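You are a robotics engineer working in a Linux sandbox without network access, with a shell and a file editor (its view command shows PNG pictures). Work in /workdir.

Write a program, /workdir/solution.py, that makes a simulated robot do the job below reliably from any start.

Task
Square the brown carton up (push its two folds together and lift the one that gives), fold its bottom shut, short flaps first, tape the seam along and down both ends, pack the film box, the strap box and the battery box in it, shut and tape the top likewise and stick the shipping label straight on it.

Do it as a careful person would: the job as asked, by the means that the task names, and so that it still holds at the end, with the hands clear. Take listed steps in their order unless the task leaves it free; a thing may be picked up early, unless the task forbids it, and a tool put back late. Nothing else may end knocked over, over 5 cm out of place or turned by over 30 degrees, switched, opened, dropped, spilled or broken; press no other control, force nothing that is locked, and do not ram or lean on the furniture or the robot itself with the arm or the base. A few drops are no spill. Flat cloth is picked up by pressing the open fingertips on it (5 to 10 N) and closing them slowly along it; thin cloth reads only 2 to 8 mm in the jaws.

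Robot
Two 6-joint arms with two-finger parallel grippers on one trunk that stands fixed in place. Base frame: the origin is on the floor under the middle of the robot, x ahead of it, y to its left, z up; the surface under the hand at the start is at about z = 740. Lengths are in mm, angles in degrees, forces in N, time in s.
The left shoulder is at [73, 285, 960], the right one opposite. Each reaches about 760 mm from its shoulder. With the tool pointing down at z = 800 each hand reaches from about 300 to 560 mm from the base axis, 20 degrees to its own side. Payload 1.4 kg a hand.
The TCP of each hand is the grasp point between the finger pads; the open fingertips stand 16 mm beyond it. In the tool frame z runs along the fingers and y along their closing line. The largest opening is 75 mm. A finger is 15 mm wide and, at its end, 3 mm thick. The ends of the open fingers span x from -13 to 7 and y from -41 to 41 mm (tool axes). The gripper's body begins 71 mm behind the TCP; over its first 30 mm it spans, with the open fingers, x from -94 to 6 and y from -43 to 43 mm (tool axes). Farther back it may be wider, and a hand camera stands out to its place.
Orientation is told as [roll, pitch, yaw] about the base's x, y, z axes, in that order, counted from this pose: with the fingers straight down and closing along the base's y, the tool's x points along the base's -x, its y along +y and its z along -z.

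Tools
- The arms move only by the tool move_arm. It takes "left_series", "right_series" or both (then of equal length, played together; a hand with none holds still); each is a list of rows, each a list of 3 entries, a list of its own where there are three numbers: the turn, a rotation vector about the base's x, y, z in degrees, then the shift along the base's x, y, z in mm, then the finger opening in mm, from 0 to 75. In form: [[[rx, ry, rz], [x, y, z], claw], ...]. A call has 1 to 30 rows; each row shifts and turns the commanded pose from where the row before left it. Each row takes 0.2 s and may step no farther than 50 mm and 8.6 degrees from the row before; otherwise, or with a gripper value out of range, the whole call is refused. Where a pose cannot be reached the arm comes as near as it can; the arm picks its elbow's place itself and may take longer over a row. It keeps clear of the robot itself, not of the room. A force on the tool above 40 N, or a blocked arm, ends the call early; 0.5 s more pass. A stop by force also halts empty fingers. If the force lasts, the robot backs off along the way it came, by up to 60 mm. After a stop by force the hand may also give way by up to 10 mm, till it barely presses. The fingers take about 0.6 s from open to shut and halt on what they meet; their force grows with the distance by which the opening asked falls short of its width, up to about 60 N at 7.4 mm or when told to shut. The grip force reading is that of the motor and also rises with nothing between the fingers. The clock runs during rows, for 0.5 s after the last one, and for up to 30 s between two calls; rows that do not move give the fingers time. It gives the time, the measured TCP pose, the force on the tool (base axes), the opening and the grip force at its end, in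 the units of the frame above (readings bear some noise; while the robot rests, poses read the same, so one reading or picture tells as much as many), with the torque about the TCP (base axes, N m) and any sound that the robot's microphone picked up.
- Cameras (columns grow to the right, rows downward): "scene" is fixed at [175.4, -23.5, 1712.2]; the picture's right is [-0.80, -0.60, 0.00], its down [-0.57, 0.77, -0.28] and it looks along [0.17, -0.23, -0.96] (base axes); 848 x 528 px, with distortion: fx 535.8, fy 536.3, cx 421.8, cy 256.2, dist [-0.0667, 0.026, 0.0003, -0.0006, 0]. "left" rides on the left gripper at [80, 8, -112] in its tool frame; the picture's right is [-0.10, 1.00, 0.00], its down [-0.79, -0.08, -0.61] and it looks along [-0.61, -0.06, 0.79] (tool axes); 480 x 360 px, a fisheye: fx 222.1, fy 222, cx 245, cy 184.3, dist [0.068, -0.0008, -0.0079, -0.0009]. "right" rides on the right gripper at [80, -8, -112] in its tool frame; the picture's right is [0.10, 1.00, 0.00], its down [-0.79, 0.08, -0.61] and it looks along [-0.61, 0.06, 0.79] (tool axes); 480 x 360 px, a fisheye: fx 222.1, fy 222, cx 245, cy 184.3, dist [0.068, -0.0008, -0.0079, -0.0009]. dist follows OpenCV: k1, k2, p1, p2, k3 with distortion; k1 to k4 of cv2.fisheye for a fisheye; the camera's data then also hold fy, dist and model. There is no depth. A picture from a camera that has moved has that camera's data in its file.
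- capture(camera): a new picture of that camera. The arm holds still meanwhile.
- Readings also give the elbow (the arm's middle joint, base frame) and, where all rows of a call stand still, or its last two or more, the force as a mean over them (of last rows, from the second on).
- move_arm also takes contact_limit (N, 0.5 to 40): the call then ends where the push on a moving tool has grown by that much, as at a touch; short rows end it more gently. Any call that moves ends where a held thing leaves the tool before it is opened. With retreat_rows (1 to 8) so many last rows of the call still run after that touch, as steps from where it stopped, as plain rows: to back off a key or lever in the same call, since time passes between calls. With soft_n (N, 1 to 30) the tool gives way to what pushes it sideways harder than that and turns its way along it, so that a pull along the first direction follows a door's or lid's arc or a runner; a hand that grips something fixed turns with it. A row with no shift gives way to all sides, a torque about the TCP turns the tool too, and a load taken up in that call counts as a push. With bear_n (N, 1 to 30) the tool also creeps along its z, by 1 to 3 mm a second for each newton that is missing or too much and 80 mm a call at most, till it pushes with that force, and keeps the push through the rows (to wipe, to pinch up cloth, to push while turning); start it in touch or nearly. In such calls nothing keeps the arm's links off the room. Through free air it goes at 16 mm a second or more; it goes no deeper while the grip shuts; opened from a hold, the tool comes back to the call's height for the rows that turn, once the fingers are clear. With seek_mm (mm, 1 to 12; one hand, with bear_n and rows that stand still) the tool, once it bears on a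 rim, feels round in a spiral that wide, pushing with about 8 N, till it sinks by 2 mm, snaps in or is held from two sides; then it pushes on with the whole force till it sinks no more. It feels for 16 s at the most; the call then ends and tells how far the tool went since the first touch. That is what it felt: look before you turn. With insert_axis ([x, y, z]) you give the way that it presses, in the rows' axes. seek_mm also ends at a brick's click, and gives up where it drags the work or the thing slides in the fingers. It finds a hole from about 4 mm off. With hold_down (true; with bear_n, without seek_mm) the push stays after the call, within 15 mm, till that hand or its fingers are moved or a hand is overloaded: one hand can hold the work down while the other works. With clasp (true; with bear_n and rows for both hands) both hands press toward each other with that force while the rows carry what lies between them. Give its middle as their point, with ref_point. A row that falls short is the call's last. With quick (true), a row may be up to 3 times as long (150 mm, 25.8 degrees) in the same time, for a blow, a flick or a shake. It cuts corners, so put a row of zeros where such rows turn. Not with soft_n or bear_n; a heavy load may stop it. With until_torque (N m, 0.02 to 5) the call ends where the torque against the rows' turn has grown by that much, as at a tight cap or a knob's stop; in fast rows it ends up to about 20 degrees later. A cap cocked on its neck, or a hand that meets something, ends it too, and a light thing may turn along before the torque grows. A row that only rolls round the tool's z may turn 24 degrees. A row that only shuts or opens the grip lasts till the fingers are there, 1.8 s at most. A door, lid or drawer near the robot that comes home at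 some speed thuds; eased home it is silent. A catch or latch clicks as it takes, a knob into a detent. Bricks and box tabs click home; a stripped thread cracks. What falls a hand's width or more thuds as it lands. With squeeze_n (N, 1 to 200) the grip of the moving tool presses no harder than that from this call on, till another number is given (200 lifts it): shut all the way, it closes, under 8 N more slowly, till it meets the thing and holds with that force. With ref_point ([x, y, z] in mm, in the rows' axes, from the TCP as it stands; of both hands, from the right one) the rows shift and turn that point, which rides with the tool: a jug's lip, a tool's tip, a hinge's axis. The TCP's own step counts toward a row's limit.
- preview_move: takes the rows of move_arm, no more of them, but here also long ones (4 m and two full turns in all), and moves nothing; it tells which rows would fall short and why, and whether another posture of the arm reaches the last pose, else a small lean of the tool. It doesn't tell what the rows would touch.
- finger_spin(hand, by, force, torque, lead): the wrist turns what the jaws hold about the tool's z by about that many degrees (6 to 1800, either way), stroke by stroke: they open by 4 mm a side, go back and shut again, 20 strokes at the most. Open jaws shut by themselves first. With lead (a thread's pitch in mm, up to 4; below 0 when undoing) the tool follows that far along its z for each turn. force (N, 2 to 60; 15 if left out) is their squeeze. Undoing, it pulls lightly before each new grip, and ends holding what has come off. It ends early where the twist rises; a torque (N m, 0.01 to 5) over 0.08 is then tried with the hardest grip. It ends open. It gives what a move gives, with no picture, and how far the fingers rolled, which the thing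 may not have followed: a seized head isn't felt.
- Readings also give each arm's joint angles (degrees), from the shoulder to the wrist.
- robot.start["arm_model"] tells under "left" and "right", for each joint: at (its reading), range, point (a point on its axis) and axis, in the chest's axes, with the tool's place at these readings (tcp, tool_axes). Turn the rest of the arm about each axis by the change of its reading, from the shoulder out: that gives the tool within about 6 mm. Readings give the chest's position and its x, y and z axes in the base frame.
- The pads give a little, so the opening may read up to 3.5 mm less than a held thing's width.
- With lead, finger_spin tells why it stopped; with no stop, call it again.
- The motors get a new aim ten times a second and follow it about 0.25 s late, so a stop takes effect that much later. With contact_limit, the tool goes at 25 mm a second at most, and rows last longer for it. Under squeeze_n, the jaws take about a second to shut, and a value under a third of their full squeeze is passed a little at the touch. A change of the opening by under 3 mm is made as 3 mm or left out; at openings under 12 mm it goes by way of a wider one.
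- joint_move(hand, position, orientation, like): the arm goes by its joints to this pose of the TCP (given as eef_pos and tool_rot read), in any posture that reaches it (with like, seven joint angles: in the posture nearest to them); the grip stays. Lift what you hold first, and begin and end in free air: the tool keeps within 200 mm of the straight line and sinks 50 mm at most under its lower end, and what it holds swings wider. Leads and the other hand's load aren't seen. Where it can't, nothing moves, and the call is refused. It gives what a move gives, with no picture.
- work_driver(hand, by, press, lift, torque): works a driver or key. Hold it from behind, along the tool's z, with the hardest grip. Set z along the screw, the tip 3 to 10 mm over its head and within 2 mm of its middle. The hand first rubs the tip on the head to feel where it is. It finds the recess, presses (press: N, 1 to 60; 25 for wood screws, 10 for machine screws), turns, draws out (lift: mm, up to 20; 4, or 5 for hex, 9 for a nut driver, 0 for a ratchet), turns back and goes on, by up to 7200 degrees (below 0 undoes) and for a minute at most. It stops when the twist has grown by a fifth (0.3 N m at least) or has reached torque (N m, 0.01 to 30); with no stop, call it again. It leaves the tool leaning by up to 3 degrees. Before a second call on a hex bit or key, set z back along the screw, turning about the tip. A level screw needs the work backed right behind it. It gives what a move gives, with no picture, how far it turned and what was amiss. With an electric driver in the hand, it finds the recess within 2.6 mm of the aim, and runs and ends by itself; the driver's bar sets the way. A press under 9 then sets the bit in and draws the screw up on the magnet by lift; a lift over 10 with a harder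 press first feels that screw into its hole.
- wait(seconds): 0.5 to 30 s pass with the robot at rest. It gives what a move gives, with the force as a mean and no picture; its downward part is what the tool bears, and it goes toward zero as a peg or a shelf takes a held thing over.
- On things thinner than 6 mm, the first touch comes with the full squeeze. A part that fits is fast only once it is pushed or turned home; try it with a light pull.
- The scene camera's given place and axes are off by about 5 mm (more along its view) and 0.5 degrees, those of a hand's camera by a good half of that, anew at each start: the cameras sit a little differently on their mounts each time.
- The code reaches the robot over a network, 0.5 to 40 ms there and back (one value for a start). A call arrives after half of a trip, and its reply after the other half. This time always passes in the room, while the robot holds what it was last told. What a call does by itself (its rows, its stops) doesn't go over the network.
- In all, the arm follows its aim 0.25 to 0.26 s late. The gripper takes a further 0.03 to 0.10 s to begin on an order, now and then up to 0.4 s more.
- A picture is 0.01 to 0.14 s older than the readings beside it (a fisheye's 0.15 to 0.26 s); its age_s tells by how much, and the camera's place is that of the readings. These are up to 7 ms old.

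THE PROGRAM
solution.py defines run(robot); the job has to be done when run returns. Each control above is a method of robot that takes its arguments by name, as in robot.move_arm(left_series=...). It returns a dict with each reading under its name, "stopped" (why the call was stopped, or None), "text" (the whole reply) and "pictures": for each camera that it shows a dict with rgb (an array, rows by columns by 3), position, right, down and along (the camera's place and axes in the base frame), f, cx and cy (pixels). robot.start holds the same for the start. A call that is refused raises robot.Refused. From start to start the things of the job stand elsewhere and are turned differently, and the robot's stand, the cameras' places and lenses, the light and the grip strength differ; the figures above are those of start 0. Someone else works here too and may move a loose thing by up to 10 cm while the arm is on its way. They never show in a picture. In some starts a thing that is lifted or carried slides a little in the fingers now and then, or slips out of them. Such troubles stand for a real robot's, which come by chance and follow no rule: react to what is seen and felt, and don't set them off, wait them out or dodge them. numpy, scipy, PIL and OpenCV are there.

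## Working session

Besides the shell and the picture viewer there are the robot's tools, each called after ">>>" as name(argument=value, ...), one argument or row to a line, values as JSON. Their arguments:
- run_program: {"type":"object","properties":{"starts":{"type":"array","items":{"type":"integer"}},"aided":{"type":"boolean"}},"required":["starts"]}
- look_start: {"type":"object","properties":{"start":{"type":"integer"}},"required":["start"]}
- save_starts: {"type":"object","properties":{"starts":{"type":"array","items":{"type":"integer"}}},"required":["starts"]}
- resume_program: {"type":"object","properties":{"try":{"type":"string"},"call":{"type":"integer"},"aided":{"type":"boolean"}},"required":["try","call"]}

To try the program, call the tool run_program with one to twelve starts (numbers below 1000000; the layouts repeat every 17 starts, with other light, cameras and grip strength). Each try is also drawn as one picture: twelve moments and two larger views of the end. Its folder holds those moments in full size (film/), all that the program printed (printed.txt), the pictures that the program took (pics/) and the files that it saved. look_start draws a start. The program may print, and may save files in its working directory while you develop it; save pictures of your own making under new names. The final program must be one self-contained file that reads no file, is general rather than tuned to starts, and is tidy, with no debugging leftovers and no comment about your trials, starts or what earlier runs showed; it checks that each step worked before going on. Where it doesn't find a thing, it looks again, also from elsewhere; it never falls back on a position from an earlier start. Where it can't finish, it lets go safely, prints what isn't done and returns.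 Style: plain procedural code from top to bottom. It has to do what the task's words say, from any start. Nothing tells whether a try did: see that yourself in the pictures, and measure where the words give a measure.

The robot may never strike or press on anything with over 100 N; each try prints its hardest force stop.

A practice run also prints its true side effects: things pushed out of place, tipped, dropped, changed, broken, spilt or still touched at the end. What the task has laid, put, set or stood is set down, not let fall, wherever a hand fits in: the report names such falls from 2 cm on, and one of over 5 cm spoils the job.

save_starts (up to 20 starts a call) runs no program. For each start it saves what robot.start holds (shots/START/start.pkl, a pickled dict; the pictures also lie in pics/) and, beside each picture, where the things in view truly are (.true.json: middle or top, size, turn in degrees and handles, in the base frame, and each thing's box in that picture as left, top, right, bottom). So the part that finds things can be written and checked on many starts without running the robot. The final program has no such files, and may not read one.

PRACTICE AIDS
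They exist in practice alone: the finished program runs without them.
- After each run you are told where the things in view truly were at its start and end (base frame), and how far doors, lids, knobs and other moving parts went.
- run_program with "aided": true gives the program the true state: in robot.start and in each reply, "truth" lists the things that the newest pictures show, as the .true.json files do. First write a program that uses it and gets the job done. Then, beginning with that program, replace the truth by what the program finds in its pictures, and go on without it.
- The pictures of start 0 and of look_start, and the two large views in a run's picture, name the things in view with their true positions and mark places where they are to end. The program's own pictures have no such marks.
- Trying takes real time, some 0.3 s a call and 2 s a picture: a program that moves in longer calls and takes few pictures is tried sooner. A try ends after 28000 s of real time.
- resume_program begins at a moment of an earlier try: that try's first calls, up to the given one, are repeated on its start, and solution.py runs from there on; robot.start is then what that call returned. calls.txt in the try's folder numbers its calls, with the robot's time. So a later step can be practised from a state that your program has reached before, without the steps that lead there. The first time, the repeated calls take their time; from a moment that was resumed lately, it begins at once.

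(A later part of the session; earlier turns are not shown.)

>>> run_program(
  starts=[200,201,202,203,204,205,206,207,208,209,210,211],
)

```text
start 200: the program ran to its end; ended at 1590 s after 697 calls; force stops 0; side effects: none; picture: runs/109_start200/film.png
truly, at the start (base frame, mm): brown carton middle [575.0, -266.0, 742.0], turned -114.0 degrees; film box middle [681.0, -52.0, 759.0], turned -22.0 degrees; brown carton inside top [534.0, -248.0, 818.0], turned -114.0 degrees; strap box middle [413.0, -71.0, 760.0], turned -21.0 degrees; battery box middle [387.0, 47.0, 755.0], turned 114.0 degrees; shipping label middle [513.0, 119.0, 815.0], turned -69.0 degrees; brown carton back bottom flap middle [434.0, -368.0, 751.0], turned to 0.0 degrees (shut 90.0, open 0.0); brown carton front bottom flap middle [494.0, -231.0, 742.0], turned to 0.0 degrees (shut 90.0, open 0.0); brown carton right bottom flap middle [423.0, -402.0, 744.0], turned to -0.0 degrees (shut 90.0, open 0.0); brown carton left bottom flap middle [511.0, -200.0, 748.0], turned to 0.0 degrees (shut 90.0, open 0.0); brown carton back wall middle [515.0, -403.0, 751.0], turned to 178.0 degrees (shut 90.0, open 0.0); brown carton left wall middle [589.0, -234.0, 748.0], turned to 2.0 degrees (shut 90.0, open 0.0); brown carton back top flap middle [596.0, -439.0, 751.0], turned to 0.0 degrees (shut 90.0, open 0.0); label feeder middle [537.0, 128.0, 777.0], turned -69.0 degrees; brown carton front top flap middle [656.0, -302.0, 742.0], turned to 0.0 degrees (shut 90.0, open 0.0); brown carton left top flap middle [667.0, -268.0, 748.0], turned to 0.0 degrees (shut 90.0, open 0.0)
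truly, at the end (base frame, mm): shipping label middle [456.0, -189.0, 845.0], turned -175.0 degrees
truly, parts that move: brown carton back bottom flap turns from 90 (shut) to 0 (open) degrees: 0 at the start, -17.9 to 90.1 on the way, 89.9 at the end; brown carton front bottom flap turns from 90 (shut) to 0 (open) degrees: 0 at the start, 0 to 90.3 on the way, 90 at the end; brown carton right bottom flap turns from 90 (shut) to 0 (open) degrees: -0 at the start, -0 to 157.8 on the way, 89.7 at the end; brown carton left bottom flap turns from 90 (shut) to 0 (open) degrees: 0 at the start, 0 to 156.9 on the way, 89.7 at the end; brown carton back wall turns from 90 (shut) to 0 (open) degrees: 178 at the start, 45 to 178 on the way, 91.2 at the end; brown carton left wall turns from 90 (shut) to 0 (open) degrees: 2 at the start, 2 to 135 on the way, 88.8 at the end; brown carton back top flap turns from 90 (shut) to 0 (open) degrees: 0 at the start, -0.4 to 90.3 on the way, 90.1 at the end; brown carton front top flap turns from 90 (shut) to 0 (open) degrees: 0 at the start, -0.2 to 90.3 on the way, 90.1 at the end
Trying to tape one end of the top: the carton has moved.
The carton is packed, taped and labelled.

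start 201: the program ran to its end; ended at 1926 s after 859 calls; force stops 1, the hardest at 40 N; side effects: none; picture: runs/109_start201/film.png
truly, at the start (base frame, mm): brown carton middle [274.0, -119.0, 742.0], turned -89.0 degrees; film box middle [427.0, 43.0, 759.0], turned -26.0 degrees; brown carton inside top [229.0, -120.0, 818.0], turned -89.0 degrees; strap box middle [277.0, 97.0, 760.0], turned -101.0 degrees; battery box middle [266.0, 263.0, 755.0], turned 172.0 degrees; shipping label middle [428.0, 264.0, 815.0], turned -116.0 degrees; label feeder middle [451.0, 252.0, 777.0], turned -116.0 degrees; brown carton front top flap middle [363.0, -117.0, 742.0], turned to 0.0 degrees (shut 90.0, open 0.0); brown carton back top flap middle [367.0, -267.0, 751.0], turned to 0.0 degrees (shut 90.0, open 0.0); brown carton left top flap middle [358.0, -82.0, 748.0], turned to 0.0 degrees (shut 90.0, open 0.0); brown carton back wall middle [278.0, -269.0, 751.0], turned to 178.0 degrees (shut 90.0, open 0.0); brown carton left wall middle [273.0, -84.0, 748.0], turned to 2.0 degrees (shut 90.0, open 0.0); brown carton front bottom flap middle [185.0, -121.0, 742.0], turned to 0.0 degrees (shut 90.0, open 0.0); brown carton left bottom flap middle [188.0, -86.0, 748.0], turned to 0.0 degrees (shut 90.0, open 0.0); brown carton back bottom flap middle [189.0, -271.0, 751.0], turned to 0.0 degrees (shut 90.0, open 0.0); carton leaflet middle [663.0, -126.0, 873.0], turned -102.0 degrees
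truly, at the end (base frame, mm): brown carton middle [461.0, -190.0, 792.0], turned -89.0 degrees; shipping label middle [422.0, -196.0, 845.0], turned 180.0 degrees
truly, parts that move: brown carton front top flap turns from 90 (shut) to 0 (open) degrees: 0 at the start, -0.3 to 90.3 on the way, 90.2 at the end; brown carton back top flap turns from 90 (shut) to 0 (open) degrees: 0 at the start, -1.5 to 90.3 on the way, 90.1 at the end; brown carton left top flap turns from 90 (shut) to 0 (open) degrees: 0 at the start, 0 to 134.5 on the way, 89.9 at the end; brown carton back wall turns from 90 (shut) to 0 (open) degrees: 178 at the start, 45 to 178 on the way, 91 at the end; brown carton left wall turns from 90 (shut) to 0 (open) degrees: 2 at the start, 2 to 135 on the way, 89 at the end; brown carton front bottom flap turns from 90 (shut) to 0 (open) degrees: 0 at the start, -1.5 to 90.3 on the way, 90 at the end; brown carton left bottom flap turns from 90 (shut) to 0 (open) degrees: 0 at the start, 0 to 155.1 on the way, 89.7 at the end; brown carton back bottom flap turns from 90 (shut) to 0 (open) degrees: 0 at the start, -8.7 to 90.3 on the way, 90 at the end
Trying to tape the other end of the bottom: the tape does not stick on the seam.
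Trying to tape one end of the top: the tape does not stick on the seam.
Trying to tape one end of the top: an arm was stopped on its way.
Trying to take the label: it is still on the feeder.
The carton is packed, taped and labelled.

start 202: the program ran to its end; ended at 1671 s after 752 calls; force stops 0; side effects: none; picture: runs/109_start202/film.png
truly, at the start (base frame, mm): brown carton middle [510.0, -98.0, 742.0], turned -99.0 degrees; film box middle [684.0, 59.0, 759.0], turned 25.0 degrees; brown carton inside top [466.0, -91.0, 818.0], turned -99.0 degrees; strap box middle [438.0, 132.0, 760.0], turned -30.0 degrees; battery box middle [488.0, 291.0, 755.0], turned -56.0 degrees; shipping label middle [651.0, 192.0, 815.0], turned -80.0 degrees; brown carton front bottom flap middle [422.0, -84.0, 742.0], turned to 0.0 degrees (shut 90.0, open 0.0); brown carton left bottom flap middle [432.0, -50.0, 748.0], turned to 0.0 degrees (shut 90.0, open 0.0); brown carton back bottom flap middle [398.0, -232.0, 751.0], turned to 0.0 degrees (shut 90.0, open 0.0); brown carton right bottom flap middle [397.0, -268.0, 744.0], turned to -0.0 degrees (shut 90.0, open 0.0); brown carton left wall middle [516.0, -64.0, 748.0], turned to 2.0 degrees (shut 90.0, open 0.0); brown carton back wall middle [486.0, -246.0, 751.0], turned to 178.0 degrees (shut 90.0, open 0.0); brown carton left top flap middle [599.0, -77.0, 748.0], turned to 0.0 degrees (shut 90.0, open 0.0); brown carton front top flap middle [598.0, -113.0, 742.0], turned to 0.0 degrees (shut 90.0, open 0.0); brown carton back top flap middle [574.0, -261.0, 751.0], turned to 0.0 degrees (shut 90.0, open 0.0)
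truly, at the end (base frame, mm): brown carton middle [509.0, -177.0, 792.0], turned -88.0 degrees; shipping label middle [467.0, -178.0, 845.0], turned -176.0 degrees
truly, parts that move: brown carton front bottom flap turns from 90 (shut) to 0 (open) degrees: 0 at the start, -1.5 to 90.3 on the way, 90 at the end; brown carton left bottom flap turns from 90 (shut) to 0 (open) degrees: 0 at the start, 0 to 157.2 on the way, 89.7 at the end; brown carton back bottom flap turns from 90 (shut) to 0 (open) degrees: 0 at the start, -17.9 to 90.3 on the way, 90 at the end; brown carton right bottom flap turns from 90 (shut) to 0 (open) degrees: -0 at the start, -0 to 158.9 on the way, 89.7 at the end; brown carton left wall turns from 90 (shut) to 0 (open) degrees: 2 at the start, 2 to 135 on the way, 89 at the end; brown carton back wall turns from 90 (shut) to 0 (open) degrees: 178 at the start, 45 to 178 on the way, 91 at the end; brown carton left top flap turns from 90 (shut) to 0 (open) degrees: 0 at the start, 0 to 132.4 on the way, 89.8 at the end; brown carton front top flap turns from 90 (shut) to 0 (open) degrees: 0 at the start, -0.8 to 90.3 on the way, 90.2 at the end
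Trying to tape one end of the bottom: the tape gun has slid in the fingers.
The carton is packed, taped and labelled.

start 203: the program ran to its end; ended at 1537 s after 671 calls; force stops 0; side effects: none; picture: runs/109_start203/film.png
truly, at the start (base frame, mm): brown carton middle [392.0, -61.0, 742.0], turned -90.0 degrees; film box middle [590.0, 92.0, 759.0], turned 1.0 degrees; brown carton inside top [348.0, -61.0, 818.0], turned -90.0 degrees; strap box middle [390.0, 106.0, 760.0], turned -8.0 degrees; battery box middle [395.0, 232.0, 755.0], turned 62.0 degrees; shipping label middle [540.0, 213.0, 815.0], turned -56.0 degrees; brown carton back bottom flap middle [304.0, -211.0, 751.0], turned to 0.0 degrees (shut 90.0, open 0.0); brown carton front bottom flap middle [303.0, -62.0, 742.0], turned to 0.0 degrees (shut 90.0, open 0.0); brown carton left bottom flap middle [307.0, -26.0, 748.0], turned to 0.0 degrees (shut 90.0, open 0.0); brown carton back wall middle [393.0, -211.0, 751.0], turned to 178.0 degrees (shut 90.0, open 0.0); brown carton left wall middle [392.0, -26.0, 748.0], turned to 2.0 degrees (shut 90.0, open 0.0); label feeder middle [562.0, 227.0, 777.0], turned -56.0 degrees; brown carton back top flap middle [482.0, -211.0, 751.0], turned to 0.0 degrees (shut 90.0, open 0.0); brown carton front top flap middle [481.0, -61.0, 742.0], turned to 0.0 degrees (shut 90.0, open 0.0); brown carton left top flap middle [477.0, -26.0, 748.0], turned to 0.0 degrees (shut 90.0, open 0.0)
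truly, at the end (base frame, mm): brown carton middle [508.0, -183.0, 792.0], turned -86.0 degrees; shipping label middle [466.0, -180.0, 845.0], turned -174.0 degrees
truly, parts that move: brown carton back bottom flap turns from 90 (shut) to 0 (open) degrees: 0 at the start, -11.1 to 90.4 on the way, 90 at the end; brown carton front bottom flap turns from 90 (shut) to 0 (open) degrees: 0 at the start, -1.5 to 90.3 on the way, 90 at the end; brown carton left bottom flap turns from 90 (shut) to 0 (open) degrees: 0 at the start, 0 to 156.6 on the way, 89.7 at the end; brown carton back wall turns from 90 (shut) to 0 (open) degrees: 178 at the start, 45 to 178 on the way, 91.2 at the end; brown carton left wall turns from 90 (shut) to 0 (open) degrees: 2 at the start, 2 to 135 on the way, 88.8 at the end; brown carton back top flap turns from 90 (shut) to 0 (open) degrees: 0 at the start, -1.5 to 90.3 on the way, 90 at the end; brown carton front top flap turns from 90 (shut) to 0 (open) degrees: 0 at the start, -0.2 to 90.3 on the way, 90.2 at the end; brown carton left top flap turns from 90 (shut) to 0 (open) degrees: 0 at the start, 0 to 134.4 on the way, 89.9 at the end
The carton is packed, taped and labelled.

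start 204: the program ran to its end; ended at 1490 s after 665 calls; force stops 0; side effects: none; picture: runs/109_start204/film.png
truly, at the start (base frame, mm): brown carton middle [317.0, -256.0, 742.0], turned -66.0 degrees; film box middle [485.0, -88.0, 759.0], turned 177.0 degrees; brown carton inside top [276.0, -274.0, 818.0], turned -66.0 degrees; strap box middle [314.0, -70.0, 760.0], turned 33.0 degrees; battery box middle [304.0, 76.0, 755.0], turned 45.0 degrees; shipping label middle [493.0, 83.0, 815.0], turned -116.0 degrees; brown carton back bottom flap middle [298.0, -429.0, 751.0], turned to 0.0 degrees (shut 90.0, open 0.0); brown carton back wall middle [379.0, -392.0, 751.0], turned to 178.0 degrees (shut 90.0, open 0.0); brown carton front bottom flap middle [236.0, -293.0, 742.0], turned to 0.0 degrees (shut 90.0, open 0.0); brown carton back top flap middle [460.0, -355.0, 751.0], turned to 0.0 degrees (shut 90.0, open 0.0); brown carton left bottom flap middle [225.0, -259.0, 748.0], turned to 0.0 degrees (shut 90.0, open 0.0); brown carton left wall middle [302.0, -224.0, 748.0], turned to 2.0 degrees (shut 90.0, open 0.0); brown carton front top flap middle [398.0, -219.0, 742.0], turned to 0.0 degrees (shut 90.0, open 0.0); brown carton left top flap middle [380.0, -189.0, 748.0], turned to 0.0 degrees (shut 90.0, open 0.0); red tape gun middle [364.0, -666.0, 769.0], turned 10.0 degrees; label feeder middle [516.0, 72.0, 777.0], turned -116.0 degrees
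truly, at the end (base frame, mm): brown carton middle [490.0, -226.0, 792.0], turned -93.0 degrees; shipping label middle [444.0, -223.0, 845.0], turned 177.0 degrees
truly, parts that move: brown carton back bottom flap turns from 90 (shut) to 0 (open) degrees: 0 at the start, -11.6 to 90 on the way, 90 at the end; brown carton back wall turns from 90 (shut) to 0 (open) degrees: 178 at the start, 45 to 178 on the way, 91.1 at the end; brown carton front bottom flap turns from 90 (shut) to 0 (open) degrees: 0 at the start, 0 to 90.3 on the way, 90 at the end; brown carton back top flap turns from 90 (shut) to 0 (open) degrees: 0 at the start, -0.7 to 90.3 on the way, 90 at the end; brown carton left bottom flap turns from 90 (shut) to 0 (open) degrees: 0 at the start, 0 to 156.7 on the way, 89.7 at the end; brown carton left wall turns from 90 (shut) to 0 (open) degrees: 2 at the start, 2 to 135 on the way, 88.9 at the end; brown carton front top flap turns from 90 (shut) to 0 (open) degrees: 0 at the start, 0 to 90.3 on the way, 90.1 at the end; brown carton left top flap turns from 90 (shut) to 0 (open) degrees: 0 at the start, 0 to 134.5 on the way, 89.8 at the end
Trying to pack the battery box: the battery box has moved.
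The carton is packed, taped and labelled.

start 205: the program ran to its end; ended at 1499 s after 654 calls; force stops 0; side effects: none; picture: runs/109_start205/film.png
truly, at the start (base frame, mm): brown carton middle [489.0, -273.0, 742.0], turned -110.0 degrees; film box middle [607.0, -103.0, 759.0], turned -176.0 degrees; brown carton inside top [447.0, -258.0, 818.0], turned -110.0 degrees; strap box middle [463.0, -73.0, 760.0], turned 5.0 degrees; battery box middle [518.0, 119.0, 755.0], turned 5.0 degrees; shipping label middle [705.0, 29.0, 815.0], turned -98.0 degrees; brown carton back bottom flap middle [355.0, -384.0, 751.0], turned to 0.0 degrees (shut 90.0, open 0.0); brown carton front bottom flap middle [406.0, -243.0, 742.0], turned to 0.0 degrees (shut 90.0, open 0.0); brown carton left bottom flap middle [421.0, -211.0, 748.0], turned to 0.0 degrees (shut 90.0, open 0.0); brown carton right bottom flap middle [347.0, -418.0, 744.0], turned to -0.0 degrees (shut 90.0, open 0.0); brown carton back wall middle [439.0, -414.0, 751.0], turned to 178.0 degrees (shut 90.0, open 0.0); brown carton left wall middle [501.0, -240.0, 748.0], turned to 2.0 degrees (shut 90.0, open 0.0); brown carton back top flap middle [522.0, -444.0, 751.0], turned to 0.0 degrees (shut 90.0, open 0.0); brown carton front top flap middle [573.0, -303.0, 742.0], turned to 0.0 degrees (shut 90.0, open 0.0); brown carton left top flap middle [581.0, -269.0, 748.0], turned to 0.0 degrees (shut 90.0, open 0.0)
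truly, at the end (base frame, mm): brown carton middle [497.0, -184.0, 792.0], turned -89.0 degrees; shipping label middle [456.0, -177.0, 845.0], turned -178.0 degrees
truly, parts that move: brown carton back bottom flap turns from 90 (shut) to 0 (open) degrees: 0 at the start, -22.4 to 89.9 on the way, 89.9 at the end; brown carton front bottom flap turns from 90 (shut) to 0 (open) degrees: 0 at the start, 0 to 90.4 on the way, 89.9 at the end; brown carton left bottom flap turns from 90 (shut) to 0 (open) degrees: 0 at the start, 0 to 160.1 on the way, 89.7 at the end; brown carton right bottom flap turns from 90 (shut) to 0 (open) degrees: -0 at the start, -0.9 to 159.7 on the way, 89.7 at the end; brown carton back wall turns from 90 (shut) to 0 (open) degrees: 178 at the start, 45 to 178 on the way, 91 at the end; brown carton left wall turns from 90 (shut) to 0 (open) degrees: 2 at the start, 2 to 135 on the way, 89 at the end; brown carton back top flap turns from 90 (shut) to 0 (open) degrees: 0 at the start, -0.3 to 90.3 on the way, 89.9 at the end; brown carton front top flap turns from 90 (shut) to 0 (open) degrees: 0 at the start, -0.5 to 90.3 on the way, 90.2 at the end
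The carton is packed, taped and labelled.

start 206: the program ran to its end; ended at 1618 s after 712 calls; force stops 0; side effects: order label feed tipped; order label feed on the floor; picture: runs/109_start206/film.png
truly, at the start (base frame, mm): brown carton middle [450.0, -255.0, 742.0], turned -90.0 degrees; film box middle [575.0, -94.0, 759.0], turned 159.0 degrees; brown carton inside top [405.0, -255.0, 818.0], turned -90.0 degrees; strap box middle [371.0, -16.0, 760.0], turned -1.0 degrees; battery box middle [455.0, 103.0, 755.0], turned -18.0 degrees; shipping label middle [555.0, 50.0, 815.0], turned -90.0 degrees; brown carton left bottom flap middle [365.0, -220.0, 748.0], turned to 0.0 degrees (shut 90.0, open 0.0); brown carton front bottom flap middle [361.0, -255.0, 742.0], turned to 0.0 degrees (shut 90.0, open 0.0); brown carton left wall middle [450.0, -220.0, 748.0], turned to 2.0 degrees (shut 90.0, open 0.0); brown carton back bottom flap middle [361.0, -405.0, 751.0], turned to 0.0 degrees (shut 90.0, open 0.0); brown carton left top flap middle [535.0, -220.0, 748.0], turned to 0.0 degrees (shut 90.0, open 0.0); brown carton back wall middle [450.0, -405.0, 751.0], turned to 178.0 degrees (shut 90.0, open 0.0); brown carton front top flap middle [539.0, -255.0, 742.0], turned to 0.0 degrees (shut 90.0, open 0.0); brown carton back top flap middle [539.0, -405.0, 751.0], turned to 0.0 degrees (shut 90.0, open 0.0); label feeder middle [581.0, 50.0, 777.0], turned -90.0 degrees
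truly, at the end (base frame, mm): brown carton middle [480.0, -188.0, 792.0], turned -88.0 degrees; shipping label middle [441.0, -185.0, 845.0], turned -175.0 degrees
truly, parts that move: brown carton left bottom flap turns from 90 (shut) to 0 (open) degrees: 0 at the start, 0 to 156.1 on the way, 89.7 at the end; brown carton front bottom flap turns from 90 (shut) to 0 (open) degrees: 0 at the start, 0 to 90.4 on the way, 89.9 at the end; brown carton left wall turns from 90 (shut) to 0 (open) degrees: 2 at the start, 2 to 135 on the way, 88.8 at the end; brown carton back bottom flap turns from 90 (shut) to 0 (open) degrees: 0 at the start, -10.9 to 90.3 on the way, 90 at the end; brown carton left top flap turns from 90 (shut) to 0 (open) degrees: 0 at the start, 0 to 134.4 on the way, 89.9 at the end; brown carton back wall turns from 90 (shut) to 0 (open) degrees: 178 at the start, 45 to 178 on the way, 91.2 at the end; brown carton front top flap turns from 90 (shut) to 0 (open) degrees: 0 at the start, -0.4 to 90.3 on the way, 90.2 at the end; brown carton back top flap turns from 90 (shut) to 0 (open) degrees: 0 at the start, -0.9 to 90.3 on the way, 89.9 at the end
Trying to set it upright: an arm was stopped on its way.
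Trying to set it upright: an arm was stopped on its way.
Trying to pack the battery box: the battery box is not in the fingers.
The carton is packed, taped and labelled.

start 207: the program ran to its end; ended at 1538 s after 686 calls; force stops 0; side effects: none; picture: runs/109_start207/film.png
truly, at the start (base frame, mm): brown carton middle [458.0, -169.0, 742.0], turned -97.0 degrees; film box middle [540.0, 37.0, 759.0], turned -99.0 degrees; brown carton inside top [413.0, -163.0, 818.0], turned -97.0 degrees; strap box middle [375.0, 62.0, 760.0], turned 147.0 degrees; battery box middle [533.0, 206.0, 755.0], turned 91.0 degrees; shipping label middle [653.0, 169.0, 815.0], turned -125.0 degrees; brown carton left bottom flap middle [378.0, -123.0, 748.0], turned to 0.0 degrees (shut 90.0, open 0.0); brown carton front bottom flap middle [369.0, -157.0, 742.0], turned to 0.0 degrees (shut 90.0, open 0.0); brown carton left wall middle [462.0, -134.0, 748.0], turned to 2.0 degrees (shut 90.0, open 0.0); brown carton back bottom flap middle [350.0, -306.0, 751.0], turned to 0.0 degrees (shut 90.0, open 0.0); brown carton right bottom flap middle [350.0, -341.0, 744.0], turned to -0.0 degrees (shut 90.0, open 0.0); brown carton back wall middle [439.0, -317.0, 751.0], turned to 178.0 degrees (shut 90.0, open 0.0); brown carton left top flap middle [546.0, -144.0, 748.0], turned to 0.0 degrees (shut 90.0, open 0.0); brown carton front top flap middle [546.0, -180.0, 742.0], turned to 0.0 degrees (shut 90.0, open 0.0); brown carton back top flap middle [527.0, -328.0, 751.0], turned to 0.0 degrees (shut 90.0, open 0.0)
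truly, at the end (base frame, mm): brown carton middle [492.0, -175.0, 792.0], turned -87.0 degrees; shipping label middle [442.0, -169.0, 845.0], turned -177.0 degrees
truly, parts that move: brown carton left bottom flap turns from 90 (shut) to 0 (open) degrees: 0 at the start, 0 to 153.9 on the way, 89.7 at the end; brown carton front bottom flap turns from 90 (shut) to 0 (open) degrees: 0 at the start, 0 to 90.3 on the way, 90.1 at the end; brown carton left wall turns from 90 (shut) to 0 (open) degrees: 2 at the start, 2 to 135 on the way, 88.8 at the end; brown carton back bottom flap turns from 90 (shut) to 0 (open) degrees: 0 at the start, -8.8 to 90.1 on the way, 89.9 at the end; brown carton right bottom flap turns from 90 (shut) to 0 (open) degrees: -0 at the start, -0.6 to 157.6 on the way, 89.7 at the end; brown carton back wall turns from 90 (shut) to 0 (open) degrees: 178 at the start, 45 to 178 on the way, 91.2 at the end; brown carton left top flap turns from 90 (shut) to 0 (open) degrees: 0 at the start, 0 to 134.4 on the way, 89.9 at the end; brown carton front top flap turns from 90 (shut) to 0 (open) degrees: 0 at the start, 0 to 90.3 on the way, 90.2 at the end
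Trying to pack the second long box: the film box has moved.
Trying to take the label: the label has moved.
The carton is packed, taped and labelled.

start 208: the program ran to its end; ended at 1754 s after 788 calls; force stops 0; side effects: none; picture: runs/109_start208/film.png
truly, at the start (base frame, mm): film box middle [505.0, 111.0, 759.0], turned 12.0 degrees; brown carton inside top [385.0, -95.0, 818.0], turned -87.0 degrees; strap box middle [359.0, 144.0, 760.0], turned 35.0 degrees; battery box middle [299.0, 252.0, 755.0], turned -76.0 degrees; shipping label middle [504.0, 303.0, 815.0], turned -73.0 degrees; brown carton front bottom flap middle [340.0, -97.0, 742.0], turned to 0.0 degrees (shut 90.0, open 0.0); brown carton left bottom flap middle [343.0, -62.0, 748.0], turned to 0.0 degrees (shut 90.0, open 0.0); brown carton back bottom flap middle [349.0, -247.0, 751.0], turned to 0.0 degrees (shut 90.0, open 0.0); brown carton left wall middle [427.0, -57.0, 748.0], turned to 2.0 degrees (shut 90.0, open 0.0); brown carton back wall middle [437.0, -242.0, 751.0], turned to 178.0 degrees (shut 90.0, open 0.0); brown carton left top flap middle [512.0, -53.0, 748.0], turned to 0.0 degrees (shut 90.0, open 0.0); brown carton front top flap middle [518.0, -87.0, 742.0], turned to 0.0 degrees (shut 90.0, open 0.0); brown carton back top flap middle [526.0, -237.0, 751.0], turned to 0.0 degrees (shut 90.0, open 0.0); label feeder middle [528.0, 310.0, 777.0], turned -73.0 degrees; red tape gun middle [414.0, -466.0, 769.0], turned 10.0 degrees
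truly, at the end (base frame, mm): brown carton middle [500.0, -186.0, 792.0], turned -92.0 degrees; shipping label middle [448.0, -203.0, 845.0], turned 174.0 degrees
truly, parts that move: brown carton front bottom flap turns from 90 (shut) to 0 (open) degrees: 0 at the start, -1.5 to 90.3 on the way, 89.8 at the end; brown carton left bottom flap turns from 90 (shut) to 0 (open) degrees: 0 at the start, 0 to 155.3 on the way, 89.7 at the end; brown carton back bottom flap turns from 90 (shut) to 0 (open) degrees: 0 at the start, -21.3 to 90 on the way, 89.8 at the end; brown carton left wall turns from 90 (shut) to 0 (open) degrees: 2 at the start, 2 to 135 on the way, 88.1 at the end; brown carton back wall turns from 90 (shut) to 0 (open) degrees: 178 at the start, 45 to 178 on the way, 91.9 at the end; brown carton left top flap turns from 90 (shut) to 0 (open) degrees: 0 at the start, -0.1 to 134.4 on the way, 89.8 at the end; brown carton front top flap turns from 90 (shut) to 0 (open) degrees: 0 at the start, 0 to 90.3 on the way, 90.1 at the end; brown carton back top flap turns from 90 (shut) to 0 (open) degrees: 0 at the start, -1.3 to 90.2 on the way, 89.8 at the end
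Trying to tape the other end of the bottom: the tape gun has slid in the fingers.
Trying to tape the other end of the top: the roller has missed the top.
Trying to take the label: it is still on the feeder.
The carton is packed, taped and labelled.

start 209: the program ran to its end; ended at 1018 s after 461 calls; force stops 0; side effects: film box was let fall 4 cm into its place; picture: runs/109_start209/film.png
truly, at the start (base frame, mm): brown carton middle [360.0, -220.0, 742.0], turned -78.0 degrees; film box middle [563.0, -100.0, 759.0], turned -13.0 degrees; brown carton inside top [316.0, -230.0, 818.0], turned -78.0 degrees; strap box middle [355.0, -21.0, 760.0], turned -143.0 degrees; battery box middle [267.0, 148.0, 755.0], turned -52.0 degrees; shipping label middle [496.0, 157.0, 815.0], turned -104.0 degrees; brown carton left bottom flap middle [270.0, -204.0, 748.0], turned to 0.0 degrees (shut 90.0, open 0.0); brown carton left wall middle [353.0, -186.0, 748.0], turned to 2.0 degrees (shut 90.0, open 0.0); brown carton front bottom flap middle [273.0, -239.0, 742.0], turned to 0.0 degrees (shut 90.0, open 0.0); brown carton left top flap middle [436.0, -168.0, 748.0], turned to 0.0 degrees (shut 90.0, open 0.0); brown carton front top flap middle [447.0, -202.0, 742.0], turned to 0.0 degrees (shut 90.0, open 0.0); brown carton back bottom flap middle [305.0, -385.0, 751.0], turned to 0.0 degrees (shut 90.0, open 0.0); brown carton back wall middle [392.0, -367.0, 751.0], turned to 178.0 degrees (shut 90.0, open 0.0); brown carton back top flap middle [478.0, -348.0, 751.0], turned to 0.0 degrees (shut 90.0, open 0.0); label feeder middle [521.0, 151.0, 777.0], turned -104.0 degrees
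truly, at the end (base frame, mm): brown carton middle [330.0, -320.0, 792.0], turned 89.0 degrees; film box middle [629.0, -95.0, 759.0], turned -1.0 degrees; brown carton inside top [407.0, -322.0, 748.0], turned 89.0 degrees; strap box middle [373.0, -319.0, 767.0], turned -91.0 degrees; battery box middle [267.0, 148.0, 755.0], turned -52.0 degrees; shipping label middle [496.0, 157.0, 815.0], turned -104.0 degrees; brown carton front top flap middle [330.0, -320.0, 881.0], turned to 0.1 degrees (shut 90.0, open 0.0)
truly, parts that move: brown carton left bottom flap turns from 90 (shut) to 0 (open) degrees: 0 at the start, 0 to 153.7 on the way, 89.8 at the end; brown carton left wall turns from 90 (shut) to 0 (open) degrees: 2 at the start, 2 to 135 on the way, 87.4 at the end; brown carton front bottom flap turns from 90 (shut) to 0 (open) degrees: 0 at the start, 0 to 90.3 on the way, 90.1 at the end; brown carton left top flap turns from 90 (shut) to 0 (open) degrees: 0 at the start, 0 to 1.3 on the way, 1.1 at the end; brown carton front top flap turns from 90 (shut) to 0 (open) degrees: 0 at the start, 0 to 1.2 on the way, 0.1 at the end; brown carton back bottom flap turns from 90 (shut) to 0 (open) degrees: 0 at the start, -10 to 90.2 on the way, 89.9 at the end; brown carton back wall turns from 90 (shut) to 0 (open) degrees: 178 at the start, 45 to 178 on the way, 92.6 at the end; brown carton back top flap turns from 90 (shut) to 0 (open) degrees: 0 at the start, -0.5 to 7.3 on the way, -0.5 at the end
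Trying to tape one end of the bottom: the tape gun has slid in the fingers.
Trying to pack the second long box: an arm was stopped on its way.
Trying to pack the second long box: the film box has moved.
Trying to pack the second long box: the film box has moved.
Trying to pack the second long box: the film box has moved.
Trying to pack the second long box: the film box has moved.
Trying to pack the second long box: the film box has moved.
Not done: pack the second long box; pack the battery box; slide the carton to where it can be shut; fold the short top flaps; fold the far top flap; fold the near top flap; tape one end of the top; turn the carton crosswise; turn its other end to the tape gun; tape the other end of the top; put the tape gun straight; take the label; lay it on the carton; press it down straight.

start 210: the program ran to its end; ended at 1623 s after 711 calls; force stops 1, the hardest at 40 N; side effects: none; picture: runs/109_start210/film.png
truly, at the start (base frame, mm): brown carton middle [400.0, -205.0, 742.0], turned -90.0 degrees; film box middle [585.0, -34.0, 759.0], turned -140.0 degrees; brown carton inside top [355.0, -205.0, 818.0], turned -90.0 degrees; strap box middle [379.0, -10.0, 760.0], turned -82.0 degrees; battery box middle [251.0, 42.0, 755.0], turned 142.0 degrees; shipping label middle [505.0, 100.0, 815.0], turned -90.0 degrees; brown carton left bottom flap middle [315.0, -170.0, 748.0], turned to 0.0 degrees (shut 90.0, open 0.0); brown carton front bottom flap middle [311.0, -205.0, 742.0], turned to 0.0 degrees (shut 90.0, open 0.0); brown carton left wall middle [400.0, -170.0, 748.0], turned to 2.0 degrees (shut 90.0, open 0.0); brown carton back bottom flap middle [311.0, -355.0, 751.0], turned to 0.0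 degrees (shut 90.0, open 0.0); brown carton back wall middle [400.0, -355.0, 751.0], turned to 178.0 degrees (shut 90.0, open 0.0); brown carton left top flap middle [485.0, -170.0, 748.0], turned to 0.0 degrees (shut 90.0, open 0.0); brown carton front top flap middle [489.0, -205.0, 742.0], turned to 0.0 degrees (shut 90.0, open 0.0); brown carton back top flap middle [489.0, -355.0, 751.0], turned to 0.0 degrees (shut 90.0, open 0.0); label feeder middle [531.0, 100.0, 777.0], turned -90.0 degrees; red tape gun middle [414.0, -616.0, 769.0], turned 10.0 degrees
truly, at the end (base frame, mm): brown carton middle [502.0, -191.0, 792.0], turned -87.0 degrees; shipping label middle [453.0, -195.0, 845.0], turned -177.0 degrees
truly, parts that move: brown carton left bottom flap turns from 90 (shut) to 0 (open) degrees: 0 at the start, 0 to 155.2 on the way, 89.7 at the end; brown carton front bottom flap turns from 90 (shut) to 0 (open) degrees: 0 at the start, 0 to 90.3 on the way, 89.9 at the end; brown carton left wall turns from 90 (shut) to 0 (open) degrees: 2 at the start, 2 to 135 on the way, 88.8 at the end; brown carton back bottom flap turns from 90 (shut) to 0 (open) degrees: 0 at the start, -14.4 to 90.1 on the way, 89.9 at the end; brown carton back wall turns from 90 (shut) to 0 (open) degrees: 178 at the start, 45 to 178 on the way, 91.2 at the end; brown carton left top flap turns from 90 (shut) to 0 (open) degrees: 0 at the start, 0 to 134.3 on the way, 89.9 at the end; brown carton front top flap turns from 90 (shut) to 0 (open) degrees: 0 at the start, -0.1 to 90.3 on the way, 90.2 at the end; brown carton back top flap turns from 90 (shut) to 0 (open) degrees: 0 at the start, -0.9 to 90.3 on the way, 90.1 at the end
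The carton is packed, taped and labelled.

start 211: the program ran to its end; ended at 1449 s after 683 calls; force stops 6, the hardest at 42 N; side effects: none; picture: runs/109_start211/film.png
truly, at the start (base frame, mm): brown carton middle [391.0, -138.0, 742.0], turned -86.0 degrees; film box middle [529.0, 60.0, 759.0], turned 175.0 degrees; brown carton inside top [346.0, -141.0, 818.0], turned -86.0 degrees; strap box middle [367.0, 78.0, 760.0], turned 55.0 degrees; battery box middle [363.0, 308.0, 755.0], turned 100.0 degrees; shipping label middle [500.0, 229.0, 815.0], turned -72.0 degrees; brown carton left bottom flap middle [304.0, -109.0, 748.0], turned to 0.0 degrees (shut 90.0, open 0.0); brown carton front bottom flap middle [302.0, -144.0, 742.0], turned to 0.0 degrees (shut 90.0, open 0.0); brown carton left wall middle [388.0, -103.0, 748.0], turned to 2.0 degrees (shut 90.0, open 0.0); brown carton back bottom flap middle [313.0, -294.0, 751.0], turned to 0.0 degrees (shut 90.0, open 0.0); brown carton left top flap middle [473.0, -97.0, 748.0], turned to 0.0 degrees (shut 90.0, open 0.0); brown carton front top flap middle [480.0, -132.0, 742.0], turned to 0.0 degrees (shut 90.0, open 0.0); brown carton back wall middle [401.0, -288.0, 751.0], turned to 178.0 degrees (shut 90.0, open 0.0); brown carton right bottom flap middle [319.0, -329.0, 744.0], turned to -0.0 degrees (shut 90.0, open 0.0); brown carton right wall middle [404.0, -323.0, 744.0], turned to 2.0 degrees (shut 90.0, open 0.0); label feeder middle [525.0, 237.0, 777.0], turned -72.0 degrees
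truly, at the end (base frame, mm): brown carton middle [512.0, -188.0, 866.0], turned 93.0 degrees; film box middle [530.0, 63.0, 759.0], turned 177.0 degrees; brown carton inside top [435.0, -193.0, 911.0], turned 93.0 degrees; strap box middle [352.0, 82.0, 760.0], turned 117.0 degrees; battery box middle [363.0, 308.0, 755.0], turned 100.0 degrees; shipping label middle [500.0, 229.0, 815.0], turned -72.0 degrees
truly, parts that move: brown carton left bottom flap turns from 90 (shut) to 0 (open) degrees: 0 at the start, 0 to 152 on the way, 90.1 at the end; brown carton front bottom flap turns from 90 (shut) to 0 (open) degrees: 0 at the start, -1.5 to 90.3 on the way, 90.1 at the end; brown carton left wall turns from 90 (shut) to 0 (open) degrees: 2 at the start, 2 to 135 on the way, 88 at the end; brown carton back bottom flap turns from 90 (shut) to 0 (open) degrees: 0 at the start, -10 to 90.4 on the way, 90.3 at the end; brown carton left top flap turns from 90 (shut) to 0 (open) degrees: 0 at the start, 0 to 7.7 on the way, 1.2 at the end; brown carton front top flap turns from 90 (shut) to 0 (open) degrees: 0 at the start, 0 to 1.6 on the way, 1.6 at the end; brown carton back wall turns from 90 (shut) to 0 (open) degrees: 178 at the start, 45 to 178 on the way, 92 at the end; brown carton right bottom flap turns from 90 (shut) to 0 (open) degrees: -0 at the start, -0 to 158.6 on the way, 92.1 at the end
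Trying to tape one end of the bottom: the tape gun has slid in the fingers.
Trying to tape one end of the bottom: the tape gun has slid in the fingers.
Trying to tape the other end of the bottom: an arm was stopped on its way.
Trying to pack the first long box: an arm was stopped on its way.
Trying to pack the first long box: an arm was stopped on its way.
Trying to pack the first long box: an arm was stopped on its way.
Trying to pack the first long box: an arm was stopped on its way.
Trying to pack the first long box: an arm was stopped on its way.
Trying to pack the first long box: an arm was stopped on its way.
Not done: pack the first long box; pack the second long box; pack the battery box; slide the carton to where it can be shut; fold the short top flaps; fold the far top flap; fold the near top flap; tape one end of the top; turn the carton crosswise; turn its other end to the tape gun; tape the other end of the top; put the tape gun straight; take the label; lay it on the carton; press it down straight.
```

View /workdir/runs/109_start206/film.png

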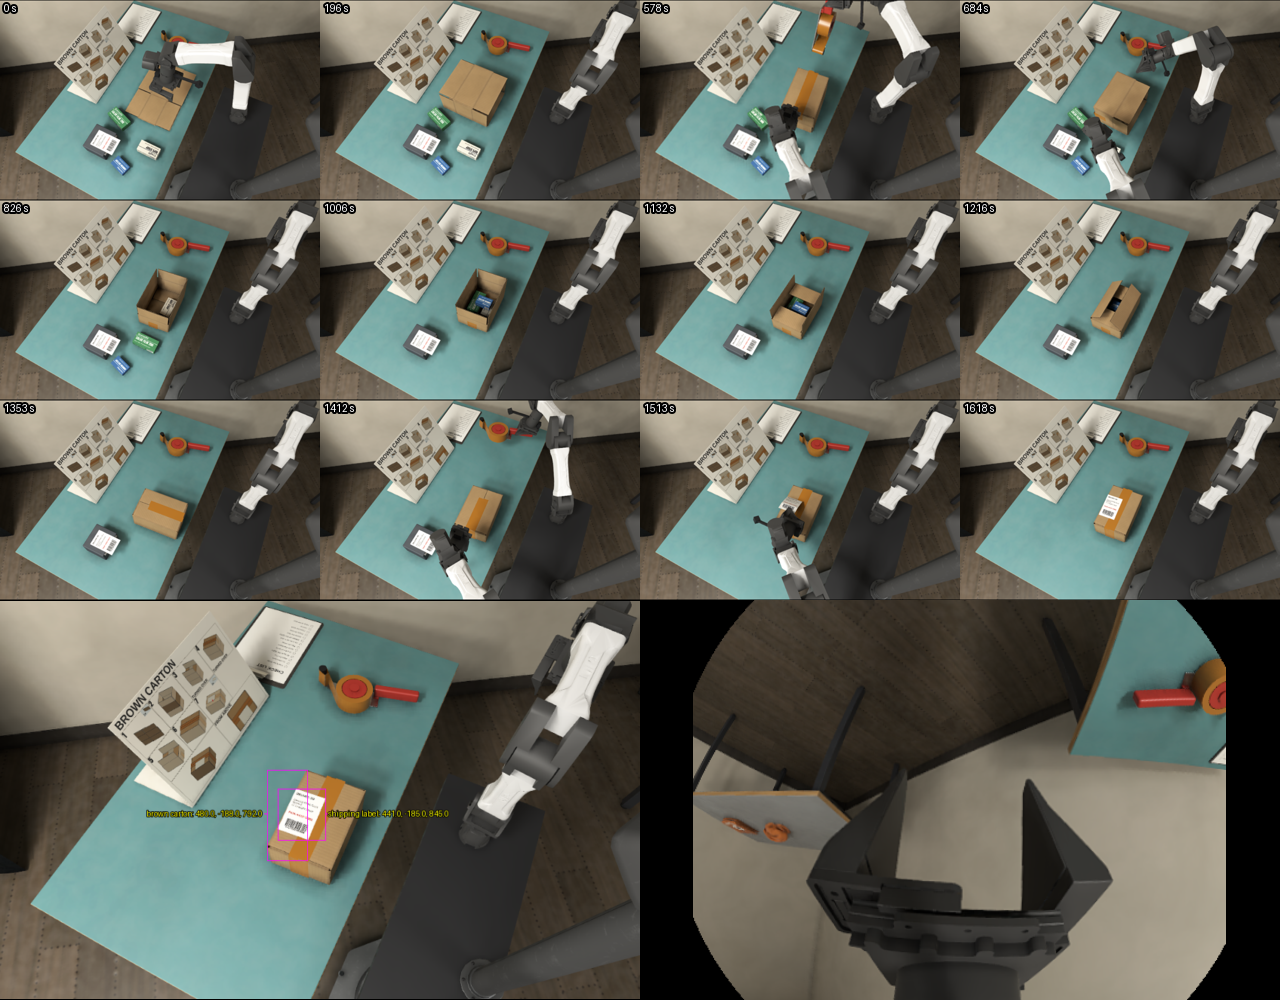

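```bash
cd /workdir/runs/109_start206; ls; ls pics | wc -l; head -c 600 calls.txt; grep -n -i "stop\|blocked" calls.txt | head; cat ../../w/t45.py; cat ../../w/mont.py; cat ../../w/mk.sh
```

```text
calls.txt
film
film.png
pics
printed.txt
solution.py
276
1 1.0 s move_arm
2 4.3 s move_arm
3 4.4 s capture
4 4.5 s capture
5 4.7 s capture
6 11.3 s move_arm
7 13.0 s move_arm
8 13.9 s move_arm
9 15.1 s move_arm
10 15.1 s capture
11 16.1 s move_arm
12 19.5 s move_arm
13 20.6 s move_arm
14 20.6 s capture
15 23.2 s move_arm
16 24.1 s move_arm
17 25.3 s move_arm
18 25.3 s capture
19 26.2 s move_arm
20 29.4 s move_arm
21 30.1 s move_arm
22 31.2 s move_arm
23 31.3 s capture
24 32.0 s move_arm
25 35.9 s move_arm
26 37.0 s move_arm
27 37.0 s capture
28 43.6 s move_arm
29 45.9 s move_arm
30 51.2 s move_arm
31 52.2 s move_arm
32 53.3 s move_arm
33 53.3 s captimport pickle,numpy as np,cv2,glob,sys
from job import *
from vs import tones
def pics(run,lo,hi,cam):
    Dd=pickle.load(open('/workdir/runs/'+run+'/D.pkl','rb'));S.errors=Dd['errors']
    return [placed(dict(p,tones=tones(p)),S.errors[p['camera']]) for p in Dd['pics'] if lo<=p['call']<=hi and p['camera']==cam]
if __name__=='__main__':
    a=pics('106_start108',331,380,'right')[1];b=pics('106_start100',402,420,'left')[0]
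    ims=[overlay(a,box_shape('strap box',748),vec(391,-205,89)),overlay(b,box_shape('film box',TABLE),vec(690,59,26))]
    P=frame_of(vec(391,-205,89),788)(block(range(-40,41,20),range(-18,19,12),(0,)))
    print(sample(a['tones'],project(a,P)[None])[0].round(2).tolist());print(a['teal'],a['call'])
    print(sample(a['rgb'],project(a,P)[None])[0].tolist())
    cv2.imwrite('a.png',cv2.resize(np.hstack(ims),None,fx=1.4,fy=1.4))
import sys,cv2,numpy as np
def mont(files,out,cols=3,scale=1.0):
    ims=[cv2.imread(f) for f in files]
    ims=[cv2.resize(i,None,fx=scale,fy=scale,interpolation=cv2.INTER_CUBIC if scale>1 else cv2.INTER_AREA) for i in ims]
    h=max(i.shape[0] for i in ims);w=max(i.shape[1] for i in ims)
    rows=(len(ims)+cols-1)//cols
    M=np.zeros((rows*h,cols*w,3),np.uint8)
    for k,i in enumerate(ims):
        M[k//cols*h:k//cols*h+i.shape[0],k%cols*w:k%cols*w+i.shape[1]]=i
        cv2.putText(M,files[k][-28:],(k%cols*w+3,k//cols*h+14),0,0.45,(0,255,255),1)
    cv2.imwrite(out,M)
if __name__=='__main__':
    mont(sys.argv[4:],sys.argv[1],int(sys.argv[2]),float(sys.argv[3]))
#!/bin/bash
# mk.sh LAST [shots]: development solution.py that runs w/job.py up to step LAST
cat > /workdir/solution.py <<X
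import sys; sys.path.insert(0,'/workdir/w')
import job,dbg
def run(robot): dbg.begin(job,robot,${1:-99},${2:-True},${3:-False})
X
```

```bash
cd /workdir/runs/109_start206; ls pics | tail -30 | tr '\n' ' '; echo; awk '$2>1440 && $2<1530' calls.txt | tr '\n' ';'; ls film
```

```text
655_right.json 655_right.png 659_scene.json 659_scene.png 662_right.json 662_right.png 680_scene.json 680_scene.png 681_scene.json 681_scene.png 686_left.json 686_left.png 694_scene.json 694_scene.png 695_scene.json 695_scene.png 699_scene.json 699_scene.png 703_right.json 703_right.png 715_scene.json 715_scene.png 718_right.json 718_right.png 722_left.json 722_left.png 727_right.json 727_right.png 743_right.json 743_right.png 
637 1441.3 s move_arm;638 1443.2 s move_arm;639 1449.7 s move_arm;640 1452.0 s move_arm;641 1453.1 s move_arm;642 1455.5 s move_arm;643 1457.4 s move_arm;644 1458.8 s move_arm;645 1465.3 s move_arm;646 1468.7 s move_arm;647 1468.7 s capture;648 1470.5 s capture;649 1477.4 s move_arm;650 1480.1 s move_arm;651 1482.2 s move_arm;652 1483.4 s move_arm;653 1483.4 s capture;654 1486.4 s move_arm;655 1488.0 s move_arm;656 1490.9 s move_arm;657 1492.8 s move_arm;658 1493.8 s move_arm;659 1500.3 s move_arm;660 1502.9 s move_arm;661 1502.9 s capture;662 1503.0 s capture;663 1509.7 s move_arm;664 1511.6 s move_arm;665 1513.1 s move_arm;666 1513.1 s capture;667 1519.7 s move_arm;668 1523.1 s move_arm;669 1524.2 s move_arm;670 1524.2 s capture;671 1527.0 s move_arm;672 1529.7 s move_arm;00_0s.png
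01_196s.png
02_578s.png
03_684s.png
04_826s.png
05_1006s.png
06_1132s.png
07_1216s.png
08_1353s.png
09_1412s.png
10_1513s.png
11_1618s.png
```

```bash
cd /workdir/runs/109_start206/pics; python3 ../../../w/mont.py /workdir/w/a.png 2 0.8 681_scene.png 686_left.png 694_scene.png 722_left.png
```

```text
(no output)
```

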